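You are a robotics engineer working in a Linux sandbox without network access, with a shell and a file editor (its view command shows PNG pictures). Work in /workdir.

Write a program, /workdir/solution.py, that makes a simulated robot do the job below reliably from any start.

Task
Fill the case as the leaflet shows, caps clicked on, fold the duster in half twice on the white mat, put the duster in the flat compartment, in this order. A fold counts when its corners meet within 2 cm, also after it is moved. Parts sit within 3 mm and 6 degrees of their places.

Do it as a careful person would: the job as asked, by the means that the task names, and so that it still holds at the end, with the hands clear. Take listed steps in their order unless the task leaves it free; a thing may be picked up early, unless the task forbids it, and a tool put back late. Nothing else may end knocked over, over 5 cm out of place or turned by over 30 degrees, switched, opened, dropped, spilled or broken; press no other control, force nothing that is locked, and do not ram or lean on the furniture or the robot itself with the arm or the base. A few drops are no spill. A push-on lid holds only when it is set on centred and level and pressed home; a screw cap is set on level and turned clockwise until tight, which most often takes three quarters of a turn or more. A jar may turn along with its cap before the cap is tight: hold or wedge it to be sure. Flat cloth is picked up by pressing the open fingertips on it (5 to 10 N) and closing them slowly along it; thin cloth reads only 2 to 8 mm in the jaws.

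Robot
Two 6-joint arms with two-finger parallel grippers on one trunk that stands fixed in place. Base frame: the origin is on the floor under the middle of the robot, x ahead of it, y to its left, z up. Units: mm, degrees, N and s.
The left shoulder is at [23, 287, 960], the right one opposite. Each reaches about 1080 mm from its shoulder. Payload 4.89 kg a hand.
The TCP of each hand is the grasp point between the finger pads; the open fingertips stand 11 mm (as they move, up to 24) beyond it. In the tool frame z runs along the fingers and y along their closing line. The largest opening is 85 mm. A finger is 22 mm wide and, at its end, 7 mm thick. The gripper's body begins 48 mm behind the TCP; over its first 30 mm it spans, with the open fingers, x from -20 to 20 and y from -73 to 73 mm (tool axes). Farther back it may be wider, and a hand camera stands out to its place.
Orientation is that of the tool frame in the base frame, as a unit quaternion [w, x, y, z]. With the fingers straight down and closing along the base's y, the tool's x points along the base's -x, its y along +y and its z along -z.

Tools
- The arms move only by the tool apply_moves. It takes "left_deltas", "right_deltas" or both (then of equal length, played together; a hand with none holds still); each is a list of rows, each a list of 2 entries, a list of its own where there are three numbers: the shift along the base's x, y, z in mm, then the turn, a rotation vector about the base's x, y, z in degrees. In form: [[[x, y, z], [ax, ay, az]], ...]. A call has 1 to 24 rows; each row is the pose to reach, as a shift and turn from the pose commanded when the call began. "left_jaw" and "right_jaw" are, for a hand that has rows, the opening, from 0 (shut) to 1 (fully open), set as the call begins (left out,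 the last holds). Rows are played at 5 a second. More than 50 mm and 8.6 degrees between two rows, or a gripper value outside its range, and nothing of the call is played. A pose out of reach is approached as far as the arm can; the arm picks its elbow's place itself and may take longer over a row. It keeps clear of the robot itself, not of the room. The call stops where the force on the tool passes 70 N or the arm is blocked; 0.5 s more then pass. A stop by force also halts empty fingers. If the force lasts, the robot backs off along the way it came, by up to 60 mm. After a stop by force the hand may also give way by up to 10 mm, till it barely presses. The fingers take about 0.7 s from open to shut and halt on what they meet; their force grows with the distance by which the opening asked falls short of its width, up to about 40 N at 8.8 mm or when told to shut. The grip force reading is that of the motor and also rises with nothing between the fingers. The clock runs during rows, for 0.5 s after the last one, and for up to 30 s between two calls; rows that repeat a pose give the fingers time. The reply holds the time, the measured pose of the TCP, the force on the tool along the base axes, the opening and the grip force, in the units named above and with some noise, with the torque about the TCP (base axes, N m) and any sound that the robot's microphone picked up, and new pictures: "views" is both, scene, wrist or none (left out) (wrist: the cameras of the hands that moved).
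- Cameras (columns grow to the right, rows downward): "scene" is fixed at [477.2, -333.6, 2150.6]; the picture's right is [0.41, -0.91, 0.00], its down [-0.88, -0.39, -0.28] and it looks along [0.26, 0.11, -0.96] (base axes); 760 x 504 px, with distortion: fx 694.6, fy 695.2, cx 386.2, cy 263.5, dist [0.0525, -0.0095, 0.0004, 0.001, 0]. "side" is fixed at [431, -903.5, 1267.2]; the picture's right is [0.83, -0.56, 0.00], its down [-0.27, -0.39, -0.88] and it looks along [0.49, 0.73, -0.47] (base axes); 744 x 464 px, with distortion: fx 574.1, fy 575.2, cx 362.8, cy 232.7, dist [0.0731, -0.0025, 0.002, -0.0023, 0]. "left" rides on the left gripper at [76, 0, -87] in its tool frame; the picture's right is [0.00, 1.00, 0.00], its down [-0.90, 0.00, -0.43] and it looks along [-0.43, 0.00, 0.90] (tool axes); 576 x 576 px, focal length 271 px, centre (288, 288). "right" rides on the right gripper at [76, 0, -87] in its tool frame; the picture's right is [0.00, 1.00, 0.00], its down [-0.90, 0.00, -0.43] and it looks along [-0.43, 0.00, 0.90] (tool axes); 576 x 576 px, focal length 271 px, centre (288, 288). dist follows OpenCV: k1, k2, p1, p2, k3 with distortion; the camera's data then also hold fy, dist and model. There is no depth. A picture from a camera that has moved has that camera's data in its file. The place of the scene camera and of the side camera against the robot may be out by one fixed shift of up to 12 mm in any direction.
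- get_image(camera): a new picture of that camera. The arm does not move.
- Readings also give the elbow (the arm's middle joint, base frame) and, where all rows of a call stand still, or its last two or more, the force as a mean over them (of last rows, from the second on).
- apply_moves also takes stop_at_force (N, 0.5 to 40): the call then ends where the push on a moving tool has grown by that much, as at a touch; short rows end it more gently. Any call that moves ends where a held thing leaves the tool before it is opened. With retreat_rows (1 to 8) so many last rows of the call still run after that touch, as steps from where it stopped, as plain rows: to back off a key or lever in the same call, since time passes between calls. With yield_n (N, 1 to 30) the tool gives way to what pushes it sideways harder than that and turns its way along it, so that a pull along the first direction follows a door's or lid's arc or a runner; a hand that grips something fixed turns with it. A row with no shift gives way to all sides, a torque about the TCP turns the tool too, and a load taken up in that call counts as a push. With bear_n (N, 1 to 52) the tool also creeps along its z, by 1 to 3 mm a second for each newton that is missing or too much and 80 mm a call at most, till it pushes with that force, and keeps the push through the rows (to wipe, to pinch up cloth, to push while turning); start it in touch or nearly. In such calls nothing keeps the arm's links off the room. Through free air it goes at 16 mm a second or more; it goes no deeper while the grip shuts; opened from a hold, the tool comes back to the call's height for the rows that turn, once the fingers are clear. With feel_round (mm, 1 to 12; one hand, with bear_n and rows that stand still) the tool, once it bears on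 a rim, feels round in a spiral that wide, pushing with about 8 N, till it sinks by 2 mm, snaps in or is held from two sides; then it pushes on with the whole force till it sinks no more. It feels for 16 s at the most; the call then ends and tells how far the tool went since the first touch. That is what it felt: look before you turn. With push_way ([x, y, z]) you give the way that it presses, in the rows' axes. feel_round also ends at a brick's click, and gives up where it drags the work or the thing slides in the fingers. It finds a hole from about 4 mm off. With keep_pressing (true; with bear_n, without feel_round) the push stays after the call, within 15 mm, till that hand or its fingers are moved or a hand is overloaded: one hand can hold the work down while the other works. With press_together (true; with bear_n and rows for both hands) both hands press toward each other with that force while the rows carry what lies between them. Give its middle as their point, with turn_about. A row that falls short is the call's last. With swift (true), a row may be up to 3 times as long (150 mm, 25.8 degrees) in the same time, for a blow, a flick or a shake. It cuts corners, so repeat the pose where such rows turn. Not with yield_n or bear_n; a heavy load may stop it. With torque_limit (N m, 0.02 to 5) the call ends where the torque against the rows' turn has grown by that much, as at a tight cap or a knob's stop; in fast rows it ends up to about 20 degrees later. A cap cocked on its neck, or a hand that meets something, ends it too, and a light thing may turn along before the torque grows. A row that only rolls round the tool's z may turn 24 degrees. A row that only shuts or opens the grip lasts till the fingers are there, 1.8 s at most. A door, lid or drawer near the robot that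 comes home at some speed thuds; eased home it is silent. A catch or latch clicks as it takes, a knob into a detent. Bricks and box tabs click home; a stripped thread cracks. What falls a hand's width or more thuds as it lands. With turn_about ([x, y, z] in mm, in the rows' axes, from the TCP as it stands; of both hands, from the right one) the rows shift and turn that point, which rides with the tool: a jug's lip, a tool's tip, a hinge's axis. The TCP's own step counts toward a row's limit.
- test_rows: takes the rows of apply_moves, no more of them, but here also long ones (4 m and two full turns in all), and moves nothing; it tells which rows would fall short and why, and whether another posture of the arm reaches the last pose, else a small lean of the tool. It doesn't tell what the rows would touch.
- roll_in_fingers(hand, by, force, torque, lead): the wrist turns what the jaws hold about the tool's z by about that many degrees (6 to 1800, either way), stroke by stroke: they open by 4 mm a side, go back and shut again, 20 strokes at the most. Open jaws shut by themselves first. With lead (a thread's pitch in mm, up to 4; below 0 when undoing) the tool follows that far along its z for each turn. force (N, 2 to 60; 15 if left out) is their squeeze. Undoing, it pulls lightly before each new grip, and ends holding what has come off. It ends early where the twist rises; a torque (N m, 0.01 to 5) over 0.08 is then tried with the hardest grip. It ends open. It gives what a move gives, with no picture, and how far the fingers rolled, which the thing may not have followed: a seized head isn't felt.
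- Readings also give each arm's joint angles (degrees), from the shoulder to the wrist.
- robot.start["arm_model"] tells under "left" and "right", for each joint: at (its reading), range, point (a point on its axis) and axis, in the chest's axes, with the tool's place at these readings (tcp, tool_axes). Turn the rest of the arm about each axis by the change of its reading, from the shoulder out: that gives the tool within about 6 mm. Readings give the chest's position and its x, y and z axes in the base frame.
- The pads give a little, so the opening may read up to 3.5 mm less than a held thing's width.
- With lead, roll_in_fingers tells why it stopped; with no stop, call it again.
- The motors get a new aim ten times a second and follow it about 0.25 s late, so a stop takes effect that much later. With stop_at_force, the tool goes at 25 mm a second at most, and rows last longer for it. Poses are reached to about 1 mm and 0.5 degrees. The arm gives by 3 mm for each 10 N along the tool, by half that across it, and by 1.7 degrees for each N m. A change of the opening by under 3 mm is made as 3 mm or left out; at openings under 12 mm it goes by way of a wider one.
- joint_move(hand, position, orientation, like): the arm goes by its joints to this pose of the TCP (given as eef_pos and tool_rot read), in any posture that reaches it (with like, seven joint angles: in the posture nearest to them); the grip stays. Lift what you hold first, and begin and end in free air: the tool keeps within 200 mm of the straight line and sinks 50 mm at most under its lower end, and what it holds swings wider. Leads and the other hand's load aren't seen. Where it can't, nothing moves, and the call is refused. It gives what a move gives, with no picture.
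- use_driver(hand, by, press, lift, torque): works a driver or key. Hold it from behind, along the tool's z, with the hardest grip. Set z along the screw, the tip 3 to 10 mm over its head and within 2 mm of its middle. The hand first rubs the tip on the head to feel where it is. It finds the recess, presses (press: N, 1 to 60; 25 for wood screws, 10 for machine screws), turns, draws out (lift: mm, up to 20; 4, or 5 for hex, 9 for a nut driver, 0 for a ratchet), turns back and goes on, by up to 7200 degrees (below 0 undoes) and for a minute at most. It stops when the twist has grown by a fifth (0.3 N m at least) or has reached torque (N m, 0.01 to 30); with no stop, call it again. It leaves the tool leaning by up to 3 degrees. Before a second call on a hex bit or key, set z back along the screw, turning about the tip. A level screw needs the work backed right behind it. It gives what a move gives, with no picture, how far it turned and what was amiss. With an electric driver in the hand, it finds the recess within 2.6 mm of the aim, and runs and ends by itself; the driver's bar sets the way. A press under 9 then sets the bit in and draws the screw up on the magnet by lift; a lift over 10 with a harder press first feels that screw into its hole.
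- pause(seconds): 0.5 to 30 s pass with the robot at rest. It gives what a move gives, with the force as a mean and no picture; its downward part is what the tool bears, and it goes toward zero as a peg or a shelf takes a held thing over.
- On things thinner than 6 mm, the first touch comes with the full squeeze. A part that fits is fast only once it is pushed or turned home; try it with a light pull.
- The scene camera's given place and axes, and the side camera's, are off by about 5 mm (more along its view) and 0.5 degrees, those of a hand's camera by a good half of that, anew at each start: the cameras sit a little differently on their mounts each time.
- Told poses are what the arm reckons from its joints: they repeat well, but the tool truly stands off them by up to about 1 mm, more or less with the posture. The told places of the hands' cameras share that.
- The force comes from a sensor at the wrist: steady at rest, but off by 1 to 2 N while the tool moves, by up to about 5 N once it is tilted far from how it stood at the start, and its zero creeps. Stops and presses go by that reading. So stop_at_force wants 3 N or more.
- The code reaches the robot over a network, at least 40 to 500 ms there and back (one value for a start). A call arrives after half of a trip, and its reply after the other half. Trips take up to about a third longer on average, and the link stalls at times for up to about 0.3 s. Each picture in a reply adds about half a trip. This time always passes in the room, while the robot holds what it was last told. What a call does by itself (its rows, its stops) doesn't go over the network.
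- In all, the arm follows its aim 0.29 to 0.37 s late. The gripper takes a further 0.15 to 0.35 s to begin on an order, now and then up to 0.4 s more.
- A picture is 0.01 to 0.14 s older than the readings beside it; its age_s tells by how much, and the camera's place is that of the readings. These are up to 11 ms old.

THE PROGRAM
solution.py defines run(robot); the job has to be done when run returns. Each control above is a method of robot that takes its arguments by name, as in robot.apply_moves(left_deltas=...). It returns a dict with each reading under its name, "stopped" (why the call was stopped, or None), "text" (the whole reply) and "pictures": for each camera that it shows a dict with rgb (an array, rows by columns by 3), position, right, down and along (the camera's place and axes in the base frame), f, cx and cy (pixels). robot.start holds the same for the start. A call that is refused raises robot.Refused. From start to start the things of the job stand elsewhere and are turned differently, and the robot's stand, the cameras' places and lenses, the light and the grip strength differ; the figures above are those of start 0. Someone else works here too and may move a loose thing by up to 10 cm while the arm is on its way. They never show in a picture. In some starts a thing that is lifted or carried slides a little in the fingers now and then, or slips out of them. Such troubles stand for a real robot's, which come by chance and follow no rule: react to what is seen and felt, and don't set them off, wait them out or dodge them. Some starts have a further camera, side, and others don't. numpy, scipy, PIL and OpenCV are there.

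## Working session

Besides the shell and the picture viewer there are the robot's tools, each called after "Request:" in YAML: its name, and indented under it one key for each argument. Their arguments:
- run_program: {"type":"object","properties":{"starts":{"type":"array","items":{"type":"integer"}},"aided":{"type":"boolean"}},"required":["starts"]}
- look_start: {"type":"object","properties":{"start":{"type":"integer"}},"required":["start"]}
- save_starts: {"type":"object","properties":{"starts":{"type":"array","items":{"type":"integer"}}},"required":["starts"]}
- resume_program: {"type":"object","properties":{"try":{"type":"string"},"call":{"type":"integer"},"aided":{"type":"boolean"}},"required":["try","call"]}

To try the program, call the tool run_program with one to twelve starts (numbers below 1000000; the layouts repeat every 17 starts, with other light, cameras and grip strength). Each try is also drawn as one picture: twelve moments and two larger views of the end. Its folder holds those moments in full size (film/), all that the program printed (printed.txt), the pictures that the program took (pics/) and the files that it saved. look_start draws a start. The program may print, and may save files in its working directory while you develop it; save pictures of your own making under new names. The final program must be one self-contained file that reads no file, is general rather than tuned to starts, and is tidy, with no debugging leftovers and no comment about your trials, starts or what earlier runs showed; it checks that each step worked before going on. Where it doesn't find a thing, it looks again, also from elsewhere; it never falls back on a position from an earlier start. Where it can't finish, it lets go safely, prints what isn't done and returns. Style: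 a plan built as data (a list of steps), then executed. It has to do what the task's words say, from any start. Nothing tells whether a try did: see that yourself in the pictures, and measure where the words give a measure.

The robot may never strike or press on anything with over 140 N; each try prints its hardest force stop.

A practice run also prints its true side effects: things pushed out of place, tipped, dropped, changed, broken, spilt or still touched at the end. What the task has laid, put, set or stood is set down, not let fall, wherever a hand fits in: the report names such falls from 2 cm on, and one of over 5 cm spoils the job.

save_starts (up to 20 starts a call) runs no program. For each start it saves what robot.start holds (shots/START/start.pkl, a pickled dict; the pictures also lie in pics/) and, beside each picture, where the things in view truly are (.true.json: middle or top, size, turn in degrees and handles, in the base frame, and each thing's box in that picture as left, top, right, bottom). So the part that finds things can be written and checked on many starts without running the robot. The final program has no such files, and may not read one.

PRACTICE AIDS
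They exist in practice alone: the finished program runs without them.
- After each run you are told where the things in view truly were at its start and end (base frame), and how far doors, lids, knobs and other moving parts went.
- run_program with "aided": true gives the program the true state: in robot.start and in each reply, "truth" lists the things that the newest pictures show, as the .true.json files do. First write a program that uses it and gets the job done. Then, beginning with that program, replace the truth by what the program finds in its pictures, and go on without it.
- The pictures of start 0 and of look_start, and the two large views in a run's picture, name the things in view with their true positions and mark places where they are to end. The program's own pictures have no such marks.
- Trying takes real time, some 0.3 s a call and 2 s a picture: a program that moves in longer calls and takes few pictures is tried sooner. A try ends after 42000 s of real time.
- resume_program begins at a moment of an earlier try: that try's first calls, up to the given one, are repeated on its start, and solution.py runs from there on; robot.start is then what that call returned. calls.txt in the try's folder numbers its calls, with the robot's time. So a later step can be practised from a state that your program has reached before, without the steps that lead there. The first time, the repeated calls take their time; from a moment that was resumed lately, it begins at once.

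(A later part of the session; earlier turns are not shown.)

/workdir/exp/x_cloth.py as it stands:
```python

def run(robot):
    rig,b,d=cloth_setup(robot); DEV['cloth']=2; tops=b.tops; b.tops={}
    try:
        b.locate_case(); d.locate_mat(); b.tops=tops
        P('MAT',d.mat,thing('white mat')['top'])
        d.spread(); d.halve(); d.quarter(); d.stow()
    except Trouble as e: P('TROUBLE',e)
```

View /workdir/tmp/m.png

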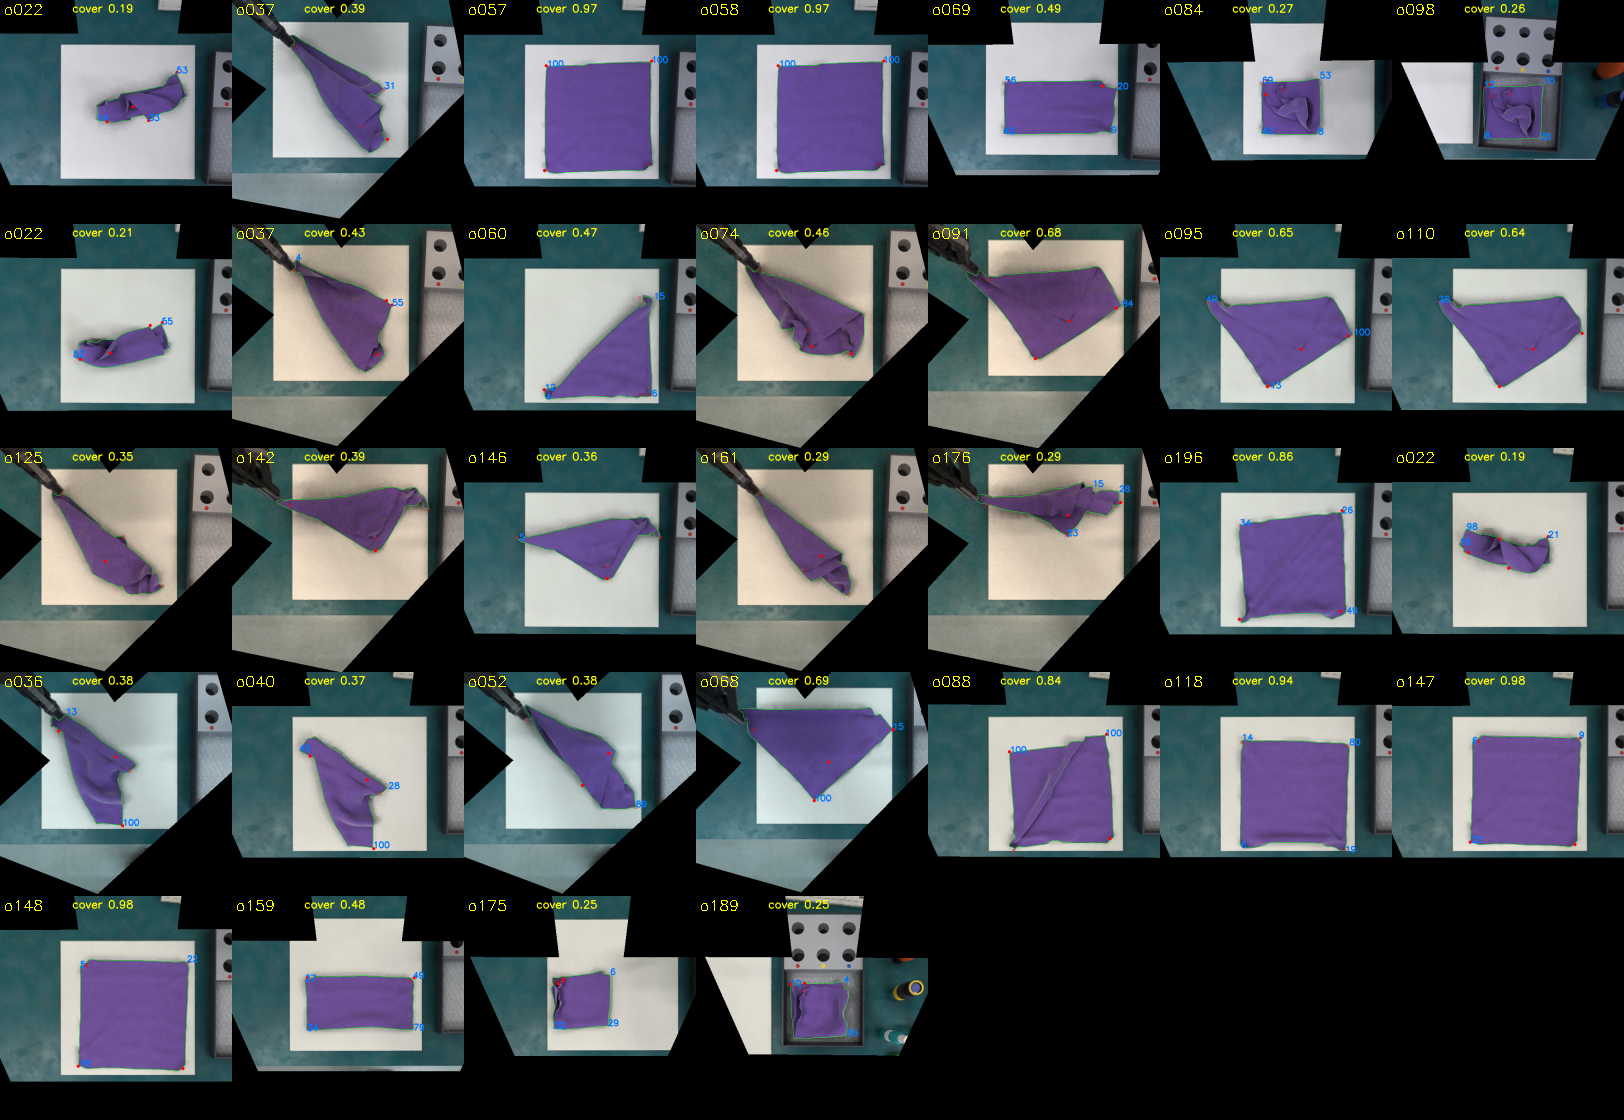

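```bash
cd /workdir && wc -l src/*.py exp/dev.py exp/x_cloth.py && cat src/g_duster.py
```

```text
  121 src/a_base.py
  225 src/b_rig.py
   76 src/c_set.py
  170 src/d_vision.py
  332 src/e_bench.py
  163 src/f_outline.py
  347 src/g_duster.py
   36 src/z_plan.py
   92 exp/dev.py
    8 exp/x_cloth.py
 1570 total


# ---------------------------------------------------------------- handling the duster

SIDES = {LEFT: 1, RIGHT: -1}
OPEN = 44.0  # opening of the jaws when they are set on the cloth
PLY = 0.65  # thickness of one layer under a fingertip
SWINGS = (0, 12, -12, 24, -24)  # by how much the jaws may close askew on a corner
TRAIL = 45.0  # bearing along which the duster is trailed over the mat


class Duster:
    """Spreads, folds and moves the duster."""

    def __init__(self, rig, bench):
        self.rig, self.bench = rig, bench
        self.mat = None
        self.floor = TABLE + 2
        self.holding = set()

    # ---- looking

    def sight_mat(self, middle, distance, yaw):
        self.rig.travel({LEFT: self.rig.viewpoint(LEFT, at(middle, self.floor), distance, yaw)}, LEVEL + 30, dwell=1)
        view = self.rig.view(LEFT)
        return view, mat_edges(view, middle)

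    def locate_mat(self):
        """Find the mat, and by its edges how the left hand's camera sits."""
        rig = self.rig
        rig.travel({RIGHT: PARKED[RIGHT]}, LEVEL + 30)
        beside = self.bench.case.middle + (0, 300)
        guesses = [find_mat(rig.view("scene"), *WORKSPACE, 6), beside, beside + (0, 150), beside - (120, 0)]
        for guess in (guess for guess in guesses if guess is not None):
            middle = find_mat(self.sight_mat(guess, 480, 0)[0], guess, 380, 3)
            if middle is None:
                continue
            sightings = [self.sight_mat(middle, *pose) for pose in ((400, -65), (330, 65), (390, 0))]
            if all(len(edges) > 15 for _, edges in sightings):
                mount, pose, misfit = fit_mount(sightings, mat_errors, [*middle, 0])
                if misfit < 2.5:
                    rig.mounts[LEFT], self.mat = mount, pose[:2]
                    return
        raise Trouble("the mat was not found")

    def look(self, hand=LEFT, target=None, distance=390, height=1):
        """The duster's outline from above a place, for edges that lie `height` above the mat."""
        rig = self.rig
        target = at(self.mat if target is None else target, self.floor)
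        if hand == LEFT:
            goals = {LEFT: rig.viewpoint(LEFT, target, distance, 0), RIGHT: PARKED[RIGHT]}
        else:
            goals = {RIGHT: rig.viewpoint(RIGHT, target, distance, rig.arms[RIGHT].radial(target))}
        rig.travel(goals, LEVEL, jaw=JAW_MAX, dwell=1)
        return Outline(Plan(rig.view(hand), target, 340, self.floor + height))

    # ---- holding

    def tips(self, hand):
        return self.rig.position(hand) + self.rig.rotation(hand).apply(UP) * TIP

    def yaw(self, hand):
        return bearing(self.rig.rotation(hand).apply(vec(0, 1, 0))) - 90

    def holds(self, hands):
        return all(self.rig.gap(hand) > 0.45 for hand in hands)

    def stance(self, spot, rotation, gap, height):
        """The pose that has the lowest edges of the fingertips round a spot, at a height above the mat."""
        width = rotation.apply(vec(1, 0, 0))
        low = width * (-11 * np.clip(width[2] / 0.15, -1, 1))
        return at(spot, self.floor + height) - low - rotation.apply(UP) * fingertips(gap), rotation

    def grip_rotation(self, hand, spot, closing, then_turn=0.0, swings=(0,)):
        """(cost, rotation) for closing the hand along a direction at a spot; no rotation if it cannot be done."""
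        arm, options = self.rig.arms[hand], [(200, 0, None)]
        for side, swing, lean in itertools.product((90, -90), swings, range(-36, 37, 4)):
            position, rotation = self.stance(spot, tool(bearing(closing) + side + swing, lean), OPEN, 0)
            twist = arm.twist(position, rotation)
            if arm.slack(position, rotation) > 12 and abs(twist) < 160:
                room = self.bench.clearance(position, rotation, OPEN, spot)
                cost = (abs(swing) + abs(lean) + abs(twist) / 20 + max(abs(twist + then_turn) - 135, 0)
                        + 10 * max(12 - room, 0) + 200 * (room < 2))
                options.append((cost, len(options), rotation))
        return min(options)[::2]

    def bear(self, poses, force, **options):
        """Slide each hand to its pose while it presses on the mat."""
        self.rig.move({hand: [(at(position, self.rig.position(hand)[2]), rotation)]
                       for hand, (position, rotation) in poses.items()}, bear_n=force, push_way=DOWN, **options)

    def load(self, hand, inward):
        """The moment about the fingertips that tips the hand along a direction, and the force that it bears."""
        force = self.rig.force(hand)
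        moment = 1000 * np.array(self.rig.reading[hand + "_torque"]) - np.cross(
            self.tips(hand) - self.rig.position(hand), force)
        return vec(moment @ at(heading(bearing(inward) + 90), 0), force[2])

    def scoop(self, hand, pin, inward, plies, spare=0.0, **freedom):
        """Pin the cloth with one finger and push its rim up with the other; returns whether it is held.

        The hand is tipped until both fingers bear alike, and then so that the outer one is `spare` off the mat.
        """
        rig, rise = self.rig, plies * PLY
        _, upright = self.grip_rotation(hand, pin - inward * OPEN / 2, inward, **freedom)
        if upright is None:
            return False
        closing = unit(upright.apply(vec(0, 1, 0))[:2])
        inward = closing * np.sign(closing @ inward)

        def stance(gap, height=0.0):
            tipped = Rotation.from_rotvec(at(heading(bearing(inward) - 90), 0) * np.arctan(rise / (max(gap, 14) + 7)))
            return self.stance(pin - inward * gap / 2, tipped * upright, gap, height)

        if rig.travel({hand: stance(OPEN, 40)}, LEVEL - 30, jaw=OPEN):
            return False
        rig.go(hand, *stance(OPEN, rise + 4), step=22, dwell=2)
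        idle = self.load(hand, inward)
        for _ in range(4):
            self.bear({hand: stance(OPEN)}, 10, dwell=2)
            moment, force = self.load(hand, inward) - idle
            outer = np.clip(moment / max(force, 1) / (OPEN / 2 + 3.5), -1, 1)
            if abs(outer) < 0.4:
                break
            rise = max(rise - 0.9 * outer, 0)
        rise -= spare
        for gap in (36, 28, 20, 12, 0):
            self.bear({hand: stance(gap)}, 10, jaw=gap, dwell=1)
        self.holding.add(hand)
        return self.holds([hand])

    def pinch(self, spots, closing):
        """Pinch up a pleat at each hand's spot; returns whether all hold it."""
        rotations = {hand: self.grip_rotation(hand, spot, closing)[1] for hand, spot in spots.items()}
        if None in rotations.values():
            return False
        stances = lambda height: {hand: self.stance(spots[hand], rotations[hand], OPEN, height) for hand in spots}
        self.rig.travel(stances(40), LEVEL - 30, jaw=OPEN)
        self.rig.move({hand: [pose] for hand, pose in stances(2).items()}, step=22)
        self.bear(stances(0), 8, dwell=2)
        self.bear(stances(0), 8, dwell=1, jaw=0)
        self.holding.update(spots)
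        return self.holds(spots)

    def carry(self, paths, **options):
        """Move the fingertips along paths of (point, rotation); returns whether the cloth stayed in."""
        poses = {hand: [] for hand in paths}
        for hand, path in paths.items():
            for point, rotation in path:
                rotation = self.rig.arms[hand].eased(point + UP * TIP, rotation, 25)
                poses[hand].append((point - rotation.apply(UP) * TIP, rotation))
        self.rig.move(poses, **options)
        return self.holds(paths)

    def brush(self, ways, length, height):
        """Let go of the cloth's rim and brush it down, each hand along its way."""
        self.rig.stay(ways, jaw=24, dwell=1)
        self.carry({hand: [(at(self.tips(hand)[:2] + way * run, self.floor + height), self.rig.rotation(hand))
                           for run in (2, length)] for hand, way in ways.items()}, step=12)

    def let_go(self, hands=HANDS, opening=24):
        hands = [hand for hand in hands if hand in self.holding]
        if hands:
            self.rig.stay(hands, jaw=opening, dwell=1)
            self.rig.shift(hands, UP * 60, step=30)
            self.holding.difference_update(hands)

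    # ---- spreading

    def take_corner(self, hand, tip, then_turn=0.0):
        return self.scoop(hand, tip.place + tip.inward * 28, tip.inward, 1, then_turn=then_turn, swings=SWINGS)

    def trail(self):
        """Hang the duster from the left hand and lay it out across the mat, keeping hold."""
        tail, rotation = self.mat + (-160, -150), tool(TRAIL - 90)
        lift = [(at(self.tips(LEFT), self.floor + 170), tool(self.yaw(LEFT))),
                (at(tail + heading(TRAIL) * 30, self.floor + 400), rotation)]
        lay = [(at(tail, self.floor + 365), rotation), (at(tail + heading(TRAIL) * 375, self.floor + 14), rotation)]
        return self.carry({LEFT: lift}, dwell=2) and self.carry({LEFT: lay}, step=36)

    def drape(self, turns, width, drop, way, end):
        """Hang the duster from both hands and lay it down, away from the robot (way 1) or towards it (-1).

        Each hand turns as given. They end round the point `end`, at most `width` apart; the cloth hangs `drop` down.
        """
        now, yaws = {hand: self.tips(hand) for hand in HANDS}, {}
        for hand in HANDS:
            radial = self.rig.arms[hand].radial(self.mat)
            first = wrap(self.yaw(hand) - radial)
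            yaws[hand] = radial + vec(first, np.clip(first + turns[hand], -145, 145))
        swing, span = wrap(bearing(now[LEFT] - now[RIGHT]) - 90), norm(now[LEFT] - now[RIGHT])

        def follow(stations, **options):
            return self.carry({hand: [(centre + at(heading(90 + swing * (1 - done)) * SIDES[hand] * apart / 2, 0),
                                       tool(np.interp(done, (0, 1), yaws[hand]))) for centre, apart, done in stations]
                               for hand in HANDS}, **options)

        raised = at((now[LEFT] + now[RIGHT]) / 2, self.floor + 130)
        start = at(end[:2] - (way * (drop + 15), 0), self.floor + drop + 25)
        if not follow([(raised + (start - raised) * f, min(span, width - 40) - 20, f) for f in (0, 1 / 3, 2 / 3, 1)]):
            return False
        follow([(start, width, 1)], stop_at_force=4)
        span = norm(self.tips(LEFT) - self.tips(RIGHT)) - 9
        return self.holds(HANDS) and follow([(start + (way * 12, 0, -25), span, 1), (end - (way * 20, 0, 0), span, 1),
                                             (end, span, 1)], step=34)

    def lay_flat(self, turns):
        """Lay the duster out from two corners; then open the jaws away from it and brush the corners down."""
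        if not self.drape(turns, SIDE - 8, SIDE - 20, -1, at(self.mat + (-135, -8), self.floor + 4)):
            return
        ways = {hand: heading(180 - 45 * SIDES[hand]) for hand in HANDS}
        self.rig.stay(HANDS, bear_n=4, push_way=DOWN, dwell=1)
        for gap in (12, 24):
            self.bear({hand: (self.rig.position(hand) + at(way * 6, 0), None) for hand, way in ways.items()},
                      4, jaw=gap, dwell=1)
        self.brush(ways, 40, 4)

    @staticmethod
    def corner_turn(hand, edge, inward, side):
        """How far a hand that holds a corner has to turn for `lay_flat`.

        `edge` runs from the right hand to the left; `inward` is the bearing at which the cloth leaves the fingers,
        and `side` is 1 where it lies to the left of the edge, else -1.
        """
        along = bearing(-SIDES[hand] * edge)
        return wrap(90 - bearing(edge)) - SIDES[hand] * (45 + 90 * side) - wrap(inward - along)

    def open_by_edge(self, outline):
        """Lay the duster out from both ends of one of its edges; returns whether there was one to take."""
        options = [(150, 0, None, None)]
        for (likely, *ends), side in itertools.product(outline.edges(), (1, -1)):
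            tips = dict(zip((RIGHT, LEFT), ends[::side]))
            edge = tips[LEFT].place - tips[RIGHT].place
            swing = abs(wrap(bearing(edge) - 90))
            turns = {hand: self.corner_turn(hand, edge, bearing(tip.inward), side) for hand, tip in tips.items()}
            if swing < 115:
                effort = sum(self.grip_rotation(hand, tip.place, tip.inward, turns[hand], SWINGS)[0]
                             for hand, tip in tips.items())
                options.append((effort + swing / 8 - 40 * np.log(likely), len(options), tips, turns))
        _, _, tips, turns = min(options)
        if tips and all(self.take_corner(hand, tips[hand], turns[hand]) for hand in HANDS):
            self.lay_flat(turns)
        return bool(tips)

    def open_by_corner(self, tip):
        """Lay the duster out from one tip and, if that is a corner, from the next corner too.

        Returns where the tip was left if it was none: the point farthest from there then is a corner.
        """
        if not (self.take_corner(LEFT, tip) and self.trail()):
            return None
        held, facing, own_side = self.tips(LEFT)[:2], TRAIL + 180, None
        outline = self.look(RIGHT, held - heading(TRAIL) * 230, 330)
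        tail = outline.farthest(held).place
        if norm(tail - held) < 1.14 * SIDE:
            return held
        corner = outline.neighbour(held, 0.3)
        if not corner:
            pin, inward = outline.flank(held)
            swing = wrap(90 - bearing(held - pin))
            if not (self.scoop(RIGHT, pin, inward, 1, then_turn=swing, swings=SWINGS)
                    and self.drape(dict.fromkeys(HANDS, swing), norm(held - pin) + 30, 215, 1,
                                   at(self.mat + (65, 25), self.floor + 40))):
                return None
            self.let_go([RIGHT], OPEN)
            own_side = -np.sign(cross2(held - tail, inward))
            held, facing = self.tips(LEFT)[:2], facing + swing
            corner = self.look(RIGHT, self.mat + (-70, 0), 330).neighbour(held, 0.0)
        if corner:
            edge = held - corner.place
            side = np.sign(cross2(edge, corner.inward))
            turns = {LEFT: self.corner_turn(LEFT, edge, facing, own_side or side),
                     RIGHT: self.corner_turn(RIGHT, edge, bearing(corner.inward), side)}
            if self.take_corner(RIGHT, corner, turns[RIGHT]):
                self.lay_flat(turns)
        return None

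    def spread(self):
        """Work the duster flat on the mat."""
        dropped, tries = None, 0
        for _ in range(ROUNDS):
            outline = self.look()
            if outline.is_flat():
                return
            if outline.cover > 0.65 and tries < 2 and self.open_by_edge(outline):
                dropped, tries = None, tries + 1
            else:
                tip = max(outline.tips, key=lambda tip: tip.score) if dropped is None else outline.farthest(dropped)
                dropped, tries = self.open_by_corner(tip), 0
            self.let_go()
        raise Trouble("the duster could not be spread out")

    # ---- folding

    def halve(self):
        """Lift the duster by its middle line, so that the halves hang together, and lay it down."""
        corners = Outline(Plan(self.rig.view(LEFT), self.mat, 340, self.floor + 1)).corners()
        a, b, c, d = min((np.roll(corners, k, 0) for k in range(4)),
                         key=lambda q: abs(wrap(bearing(q[2] + q[3] - q[0] - q[1]) - 75)))
        spine = (c + d - a - b) / 2
        reach = norm(spine) / 2 - 20
        spots = {hand: (a + b + c + d) / 4 + unit(spine) * side * reach for hand, side in SIDES.items()}
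        if self.pinch(spots, unit(b + c - a - d)):
            drop, end = SIDE / 2 - OPEN / 2, self.mat + (-105, -10)
            held = {hand: self.rig.rotation(hand) for hand in HANDS}

            def path(hand, stations):
                return [(at(end + (ahead, SIDES[hand] * (reach - 1)), self.floor + height),
                         turn("z", 90 - bearing(spine)) * held[hand]) for ahead, height in stations]

            self.carry({hand: [(at(self.tips(hand), self.floor + drop + 15), held[hand])] for hand in HANDS},
                       step=30, dwell=2)
            self.carry({hand: path(hand, [(drop + 40, drop + 15)]) for hand in HANDS}, step=30, dwell=2)
            self.carry({hand: path(hand, [(drop + 20, drop + 6), (20, 6), (0, 6)]) for hand in HANDS}, step=30)
        self.let_go()

    def quarter(self):
        """Fold the right end of the halved duster over onto its left end."""
        a, b, c, d = self.look(target=self.mat + (-60, -10), distance=340, height=5).corners()
        depth = 36
        first, last = heading(bearing(b - a) + 90), heading(bearing(c - d) + 90)
        if self.scoop(LEFT, b + (a - b) * 0.4 + first * depth, first, 2):
            start, end = self.tips(LEFT)[:2], c + (d - c) * 0.4 - last * (depth + 1)
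            swing, yaw = wrap(bearing(last) - bearing(first)), self.yaw(LEFT)
            arc = ((0.03, 17), (0.2, 65), (0.45, 89), (0.7, 74), (0.9, 37), (1, 8))
            if self.carry({LEFT: [(at(start + (end - start) * f, self.floor + height), tool(yaw + swing * f))
                                  for f, height in arc]}, step=30):
                self.brush({LEFT: last}, 55, 8)
        self.let_go()

    def stow(self):
        """Draw the folded duster by its second spine into the compartment."""
        a, b, c, d = self.look(target=self.mat + (-60, 55), distance=260, height=5).corners()
        inward = heading(bearing(b - a) + 90)
        if self.scoop(LEFT, (a + b) / 2 + inward * 34, inward, 4, 0.8):
            case = self.bench.case
            home, way = case.place(COMPARTMENT), heading(case.yaw - 90)
            held, rotation = tool(self.yaw(LEFT)), tool(self.yaw(LEFT) + wrap(bearing(-way) - bearing(inward)))
            self.carry({LEFT: [(at(self.tips(LEFT)[:2] - inward * 10, self.floor + 15), held),
                               (at(home - way * 150, self.floor + 45), rotation)]}, step=20)
            self.carry({LEFT: [(at(home + way * 5, self.floor + 45), rotation),
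                               (at(home + way * 40, BED + 10), rotation)]}, step=20)
        self.let_go(opening=14)
        self.look(target=self.bench.case.place(COMPARTMENT), distance=260, height=8)


ROUNDS = 6
```

```bash
cd /workdir; cat src/z_plan.py
```

```text
# ---------------------------------------------------------------- the job

PLAN = [
    ("find the case", "bench", "locate_case"),
    ("find the parts", "bench", "survey"),
    ("put the tube in", "bench", "seat", "tube"),
    ("put the bottle in", "bench", "seat", "bottle"),
    ("put the blower in", "bench", "seat", "blower"),
    ("put the blue eyepiece in", "bench", "seat", "blue eyepiece"),
    ("put the yellow eyepiece in", "bench", "seat", "yellow eyepiece"),
    ("put the red eyepiece in", "bench", "seat", "red eyepiece"),
    ("cap the bottle", "bench", "cap", "teal cap", "bottle"),
    ("cap the tube", "bench", "cap", "green cap", "tube"),
    ("cap the blue eyepiece", "bench", "cap", "white cap", "blue eyepiece"),
    ("cap the yellow eyepiece", "bench", "cap", "white cap", "yellow eyepiece"),
    ("cap the red eyepiece", "bench", "cap", "white cap", "red eyepiece"),
]


def run(robot):
    rig = Rig(robot)
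    bench = Bench(rig)
    workers = {"bench": bench}
    for index, (_, worker, action, *arguments) in enumerate(PLAN):
        try:
            getattr(workers[worker], action)(*arguments)
        except (Trouble, robot.Refused) as trouble:
            print(f"Stopped, since {trouble}. Not done:", "; ".join(step[0] for step in PLAN[index:]))
            break
    else:
        print("Done.")
    if bench.carried:
        bench.put_back()
    rig.travel(PARKED, LEVEL + 100)
```

```bash
cd /workdir && cat src/a_base.py src/b_rig.py src/c_set.py
```

```text
"""Fill the eyepiece case, click the caps on, fold the duster twice and put it away."""
import itertools
from dataclasses import dataclass

import cv2
import numpy as np
from scipy.optimize import least_squares
from scipy.spatial.transform import Rotation

LEFT, RIGHT = "left", "right"
HANDS = (LEFT, RIGHT)
UP = np.array([0.0, 0.0, 1.0])
JAW_MAX = 85.0
CAMERA = np.array([76.0, 0.0, -87.0])  # hand camera in the tool frame
TIP = 24.0  # how far the shut fingertips stand beyond the TCP


class Trouble(Exception):
    """A step cannot be finished."""


# ---------------------------------------------------------------- geometry

def vec(*values):
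    return np.array(values, float)


def at(xy, z):
    return vec(xy[0], xy[1], z)


def norm(v):
    return float(np.linalg.norm(v))


def unit(v):
    return np.asarray(v, float) / max(norm(v), 1e-9)


def heading(angle):
    return vec(np.cos(np.radians(angle)), np.sin(np.radians(angle)))


def bearing(v):
    return float(np.degrees(np.arctan2(v[1], v[0])))


def wrap(angle, period=360.0):
    return (angle + period / 2) % period - period / 2


def ramp(x, zero, one):
    return np.clip((x - zero) / (one - zero), 0, 1)


def cross2(a, b):
    return a[..., 0] * b[..., 1] - a[..., 1] * b[..., 0]


def turn(axis, angle):
    return Rotation.from_euler(axis, angle, degrees=True)


def tool(yaw=0.0, lean=0.0):
    """Fingers down, closing across the bearing `yaw`, their tips leaning towards it by `lean`."""
    return turn("z", yaw) * turn("y", -lean) * Rotation.from_quat([0, 1, 0, 0])


# ---------------------------------------------------------------- arm

class Arm:
    """Reach of one arm, from the robot's own arm model."""

    def __init__(self, model, chest):
        points = np.array(model["point"], float)
        axes = np.array(model["axis"], float)
        tcp = np.array(model["tcp"], float)
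        along = np.array(model["tool_axes"], float)[2]
        flat = lambda v: v - axes[1] * (v @ axes[1])
        self.base = points[0] + chest
        self.upper = norm(flat(points[3] - points[1]))
        self.fore = norm(flat(points[4] - points[3]))
        self.hand = float((tcp - points[5]) @ along)
        wrist = tcp - self.hand * along
        self.knuckle = norm(wrist - points[5])
        self.offset = float((wrist - points[0]) @ axes[1])

    def plane(self, position, rotation):
        """Bearing of the arm's plane and the distance from the shoulder to the forearm's end."""
        along = rotation.apply(UP)
        wrist = position - self.hand * along - self.base
        radius = max(norm(wrist[:2]), abs(self.offset) + 1)
        azimuth = bearing(wrist) - np.degrees(np.arcsin(self.offset / radius))
        normal = at(heading(azimuth + 90), 0)
        end = wrist - self.offset * normal - self.knuckle * unit(np.cross(along, normal))
        return azimuth, norm(end)

    def slack(self, position, rotation):
        """Millimetres that the arm has to spare at this pose, before it is stretched out or meets its shoulder."""
        wrist = position - self.hand * rotation.apply(UP) - self.base
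        return min(self.upper + self.fore - self.plane(position, rotation)[1],
                   norm(wrist[:2]) - 280 + 0.8 * max(wrist[2] - 72, 0))

    def radial(self, position):
        return bearing(np.asarray(position)[:2] - self.base[:2])

    def eased(self, position, rotation, slack=18.0):
        """The rotation, leaned outwards or inwards no more than it takes to reach the position."""
        axis = at(heading(self.radial(position) - 90), 0)
        outwards = 1 if norm(position[:2] - self.base[:2]) > 500 else -1
        for lean in outwards * np.arange(0, 62, 2):
            leaned = Rotation.from_rotvec(axis * lean, degrees=True) * rotation
            if self.slack(position, leaned) >= slack:
                break
        return leaned

    def twist(self, position, rotation):
        """Turn of the last wrist joint, 0 with the camera towards the shoulder."""
        normal = at(heading(self.plane(position, rotation)[0] + 90), 0)
        local = rotation.inv().apply(normal)
        return float(np.degrees(np.arctan2(-local[0], local[1])))


# ---------------------------------------------------------------- cameras

class View:
    """One picture with the camera's place and lens."""

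    def __init__(self, picture, mount=None, jaws_open=False):
        self.rgb = np.ascontiguousarray(picture["rgb"])
        self.free = np.ones(self.rgb.shape[:2], np.uint8)  # where the picture shows the room
        if mount is not None:
            self.free[318:] = 0
            self.free[318:440, 212:364] = jaws_open
        self.told_position = np.array(picture["position"], float)
        told = np.column_stack([picture[k] for k in ("right", "down", "along")])
        self.told_axes = Rotation.from_matrix(told).as_matrix()
        self.focal = vec(picture["f"], picture.get("fy", picture["f"]))
        self.centre = vec(picture["cx"], picture["cy"]) - 0.5
        self.dist = np.array(picture.get("dist", np.zeros(5)), float)
        self.correct(np.zeros(6) if mount is None else mount)

    def correct(self, mount):
        """Apply a shift (mm) and a turn (degrees) of the camera, both in its own axes."""
        self.position = self.told_position + self.told_axes @ mount[:3]
        self.axes = self.told_axes @ Rotation.from_rotvec(mount[3:], degrees=True).as_matrix()

    def project(self, points):
        local = (np.asarray(points, float) - self.position) @ self.axes
        depth = np.maximum(local[..., 2], 1.0)
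        x, y = np.clip(local[..., 0] / depth, -2, 2), np.clip(local[..., 1] / depth, -2, 2)
        k1, k2, p1, p2, k3 = self.dist
        r2 = x * x + y * y
        gain = 1 + r2 * (k1 + r2 * (k2 + r2 * k3))
        bent = np.stack([x * gain + 2 * p1 * x * y + p2 * (r2 + 2 * x * x),
                         y * gain + 2 * p2 * x * y + p1 * (r2 + 2 * y * y)], -1)
        return bent * self.focal + self.centre

    def on_plane(self, pixels, z):
        """Where the rays through the pixels meet the height z."""
        pixels = np.asarray(pixels, float)
        scaled = ((pixels - self.centre) / self.focal).reshape(-1, 1, 2)
        ideal = cv2.undistortPoints(scaled, np.eye(3), self.dist).reshape(pixels.shape)
        rays = np.concatenate([ideal, np.ones_like(ideal[..., :1])], -1) @ self.axes.T
        return self.position + rays * ((z - self.position[2]) / rays[..., 2])[..., None]

    def sees(self, pixels):
        """Whether pixels lie in the picture and are not known to be hidden."""
        inside = ((pixels >= 2) & (pixels < vec(*self.free.shape[::-1]) - 3)).all(-1)
        return inside & (self.sample(pixels, self.free) > 0)

    def hide(self, points):
        """Take what lies behind a solid, given by points round it, for unseen."""
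        cv2.fillConvexPoly(self.free, cv2.convexHull(self.project(points).round().astype(np.int32)), 0)

    def sample(self, pixels, image=None):
        image = self.rgb if image is None else image
        grid = np.asarray(pixels, np.float32)
        flat = grid.reshape(-1, grid.shape[-2] if grid.ndim > 1 else 1, 2)
        values = cv2.remap(image, flat, None, cv2.INTER_LINEAR, borderMode=cv2.BORDER_REPLICATE)
        return values.reshape(grid.shape[:-1] + image.shape[2:])


class Plan:
    """A picture redrawn as a ground plan at one height; columns run along x, rows along y."""

    def __init__(self, view, middle, half, z, scale=1.0):
        self.view, self.scale = view, scale
        self.origin = np.asarray(middle[:2], float) - half
        xs, ys = (np.arange(0, 2 * h, scale) for h in np.broadcast_to(half, 2))
        x, y = np.meshgrid(xs + self.origin[0], ys + self.origin[1])
        self.pixels = view.project(np.stack([x, y, np.full_like(x, z)], -1))
        self.seen = view.sees(self.pixels)

    def of(self, image):
        """An image that is aligned with the picture, redrawn; zero where the picture shows nothing."""
        values = self.view.sample(self.pixels, image.astype(np.float32))
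        values[~self.seen] = 0
        return values

    @property
    def rgb(self):
        return self.of(self.view.rgb)

    def ring_mean(self, image, inner, outer):
        """For each cell, the mean of the redrawn image over a ring (mm) round it."""
        reach = np.arange(-np.ceil(outer / self.scale), np.ceil(outer / self.scale) + 1) * self.scale
        radius = np.hypot(*np.meshgrid(reach, reach))
        soft = self.scale / 2
        kernel = ramp(radius, outer + soft, outer - soft) * (ramp(radius, inner - soft, inner + soft) if inner else 1)
        return cv2.filter2D(self.of(image), -1, kernel / kernel.sum(), borderType=cv2.BORDER_CONSTANT)

    def peaks(self, score, least, apart, count):
        """(score, place) of the best cells, at least `apart` mm from each other."""
        score, found = score.astype(np.float32), []
        while len(found) < count:
            _, best, _, cell = cv2.minMaxLoc(score)
            if best < least:
                break
            found.append((best, self.place(cell)))
            cv2.circle(score, cell, int(apart / self.scale), 0, -1)
        return found

    def place(self, cells):
        return self.origin + np.asarray(cells, float) * self.scale

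    def places(self):
        return self.place(np.stack(np.indices(self.seen.shape)[::-1], -1))

    def cell(self, places):
        return (np.asarray(places, float)[..., :2] - self.origin) / self.scale


# ---------------------------------------------------------------- motion

class Rig:
    """The robot's controls, with absolute poses and the latest readings."""

    def __init__(self, robot):
        self.robot = robot
        self.reading = robot.start
        chest = np.array(robot.start["chest position"], float)
        self.arms = {hand: Arm(robot.start["arm_model"][hand], chest) for hand in HANDS}
        self.mounts = {hand: np.zeros(6) for hand in HANDS}
        self.snaps = 0

    def position(self, hand):
        return np.array(self.reading[hand + "_eef_pos"], float)

    def rotation(self, hand):
        w, x, y, z = self.reading[hand + "_tool_rot"]
        return Rotation.from_quat([x, y, z, w])

    def force(self, hand):
        return np.array(self.reading[hand + "_contact_force"], float)

    def gap(self, hand):
        return float(self.reading[hand + "_finger_gap"])

    def call(self, control, **arguments):
        reply = getattr(self.robot, control)(**arguments)
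        if LEFT + "_eef_pos" in reply:
            self.reading = reply
        self.snaps += any(sound in str(reply.get("heard")) for sound in ("snap", "click"))
        return reply

    def view(self, camera):
        reply = self.call("get_image", camera=camera)
        return View(reply["pictures"][camera], self.mounts.get(camera), camera in HANDS and self.gap(camera) > 80)

    def turning(self, hand, start, end):
        """Rotation along a leg as a function of its fraction, never through the wrist's stop."""
        first, last = (self.arms[hand].twist(*pose) for pose in (start, end))
        roll = first - last if abs(first - last) > 130 else 0.0
        rest = (end[1] * turn("z", -roll) * start[1].inv()).as_rotvec()
        angle = abs(roll) + np.degrees(norm(rest))
        return angle, lambda f: Rotation.from_rotvec(rest * f) * start[1] * turn("z", roll * f)

    def move(self, paths, jaw=None, step=46.0, spin=8.0, dwell=0, **options):
        """Take each hand through its list of (position, rotation); None keeps either as it is.

        Returns why the robot stopped early, or None.
        """
        rows = {hand: [] for hand in paths}
        now = {hand: (self.position(hand), self.rotation(hand)) for hand in paths}
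        for leg in zip(*paths.values()):
            ends = {hand: (now[hand][0] if p is None else np.asarray(p, float),
                           now[hand][1] if r is None else r) for hand, (p, r) in zip(paths, leg)}
            turns = {hand: self.turning(hand, now[hand], ends[hand]) for hand in paths}
            count = max(max(norm(ends[h][0] - now[h][0]) / step, turns[h][0] / spin) for h in paths)
            count = max(1, int(np.ceil(count - 1e-6)))
            for hand in paths:
                shift = ends[hand][0] - now[hand][0]
                rows[hand] += [(now[hand][0] + shift * i / count, turns[hand][1](i / count))
                               for i in range(1, count + 1)]
            now = ends
        for poses in rows.values():
            poses += poses[-1:] * dwell
        total = len(next(iter(rows.values())))
        size = int(np.ceil(total / np.ceil(total / 24)))
        origins = {hand: (self.position(hand), self.rotation(hand)) for hand in paths}
        for first in range(0, total, size):
            arguments = dict(options)
            for hand, poses in rows.items():
                p0, r0 = poses[first - 1] if first else origins[hand]
                arguments[hand + "_deltas"] = [
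                    [(p - p0).tolist(), (r * r0.inv()).as_rotvec(degrees=True).tolist()]
                    for p, r in poses[first:first + size]]
                opening = jaw.get(hand) if isinstance(jaw, dict) else jaw
                if opening is not None:
                    arguments[hand + "_jaw"] = float(np.clip(opening / JAW_MAX, 0, 1))
            stopped = self.call("apply_moves", **arguments)["stopped"]
            if stopped:
                return stopped
        return None

    def go(self, hand, position=None, rotation=None, **options):
        return self.move({hand: [(position, rotation)]}, **options)

    def shift(self, hands, by, **options):
        return self.move({hand: [(self.position(hand) + by, None)] for hand in hands}, **options)

    def stay(self, hands, **options):
        return self.move({hand: [(None, None)] for hand in hands}, **options)

    def travel(self, goals, level, **options):
        """Go to each hand's (position, rotation), sideways only at or above the height `level`."""
        paths = {}
        for hand, (position, rotation) in goals.items():
            arm, here, held = self.arms[hand], self.position(hand), self.rotation(hand)
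            rise, above = at(here, max(here[2], level)), at(position, max(position[2], level))
            paths[hand] = [(rise, arm.eased(rise, held, 8)), (above, arm.eased(above, rotation, 8)),
                           (position, rotation)]
        stands = {hand: [self.position(hand)] + [p for p, _ in path] for hand, path in paths.items()}
        legs = [i for i in range(3) if i == 1 or any(norm(s[i + 1] - s[i]) > 1 for s in stands.values())]
        return self.move({hand: [path[i] for i in legs] for hand, path in paths.items()}, **options)

    def viewpoint(self, hand, target, distance, yaw, lean=0.0):
        """Tool pose that has the target in the middle of the free part of the hand's picture."""
        ray = turn("y", -6).apply(UP)
        for extra in range(0, 45, 3):
            rotation = tool(yaw, lean + extra)
            position = target - rotation.apply(CAMERA + ray * distance)
            if self.arms[hand].slack(position, rotation) > 15:
                break
        return position, rotation


# ---------------------------------------------------------------- the set and its case

@dataclass
class Kind:
    """One sort of part. All are round and stand upright; heights count from the foot."""
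    radius: float
    height: float
    grip: float  # height of the finger pads' hold; 0 is as low as the table allows
    marks: list  # rings that give it away: (colours, height, inner and outer radius, share that will do)
    edges: list  # circles that show sharply: (height, radius, degrees to each side of the camera)
    count: int = 1


def eyepiece(colour):
    marks = [(colour, 62, 11.5, 14.5, 1), ("lens", 61, 0, 8, 0.9), (f"{colour} lens dark", 44, 13, 17, 0.8)]
    return Kind(18.5, 62, 46, marks, [(62, 14.9, 180), (62, 11.1, 180)])


def cap(colour, radius, count=1):
    marks = [(colour, 14, 0, radius / 2, 1), (colour, 14, radius - 4, radius - 1.5, 1),
             ("table", 7, radius + 6, radius + 10, 0.9), (f"not {colour}", 7, radius + 4, radius + 8, 1)]
    return Kind(radius, 14, 0, marks, [(14, radius - 0.1, 180)], count)


KINDS = {
    "blower": Kind(22.5, 102, 42, [("orange", 18, 10, 16, 1), ("orange", 43, 15, 22, 1), ("orange", 66, 11, 17, 1)],
                   [(71.5, 5.5, 80)]),
    "red eyepiece": eyepiece("red"),
    "yellow eyepiece": eyepiece("yellow"),
    "blue eyepiece": eyepiece("blue"),
    "tube": Kind(19.5, 78, 56, [("yellow white", 78, 16.5, 19, 1), ("yellow", 78, 16.5, 19, 0.6),
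                                ("table teal white", 76, 0, 11, 0.9)], [(78, 19.1, 180), (78, 15.9, 180)]),
    "bottle": Kind(13, 80, 48, [("white", 80, 0, 7.5, 1), ("not white", 80, 10, 15, 0.35), ("teal", 30, 0, 15, 0.3),
                                ("teal white", 25, 0, 11, 0.9), ("teal white", 55, 0, 11, 0.9),
                                ("table teal", 52, 10, 12.5, 0.5), ("not white", 10, 17, 23, 0.75)],
                   [(80, 8, 180), (65, 8.2, 70), (44, 12.7, 70)]),
    "green cap": cap("green", 22.5),
    "white cap": cap("white", 19, 3),
    "teal cap": cap("teal", 11),
}
BULB = (43.0, vec(22.8, 22.8, 35.6))  # the blower's bulb: height of its middle, and its half axes
TABLE = 740.0
WALL = TABLE + 24  # top of the case
RIM = TABLE + 22  # top of the block with the holes
BED = TABLE + 5  # floor of the holes and of the compartment
MAT = 336.0
CASE = vec(324, 198)
PITCH = 62.0
# Places in the case's own axes: from its middle towards the holes, and to the left of that.
DOTS = {"red": vec(34.5, PITCH), "yellow": vec(34.5, 0), "blue": vec(34.5, -PITCH)}
HOLES = {"red eyepiece": vec(60.5, PITCH), "yellow eyepiece": vec(60.5, 0), "blue eyepiece": vec(60.5, -PITCH),
         "blower": vec(125.5, PITCH), "bottle": vec(125.5, 0), "tube": vec(125.5, -PITCH)}
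OVERLAP = 11.0  # how far a cap reaches down over its part
COMPARTMENT = vec(-65.5, 0)


class Case:
    def __init__(self, middle, yaw):
        self.middle, self.yaw = np.asarray(middle, float), float(yaw)

    @classmethod
    def through(cls, dots):
        """The case whose dots lie at the given places."""
        names = [name for name in DOTS if name in dots]
        case = cls((0, 0), wrap(bearing(dots[names[0]] - dots[names[-1]]) - 90))
        return cls(np.mean([dots[name] - case.place(DOTS[name]) for name in names], axis=0), case.yaw)

    def place(self, local):
        local = np.asarray(local, float)
        return self.middle + local[..., :1] * heading(self.yaw) + local[..., 1:] * heading(self.yaw + 90)

    def local(self, places):
        return (np.asarray(places, float)[..., :2] - self.middle) @ np.column_stack(
            [heading(self.yaw), heading(self.yaw + 90)])
```

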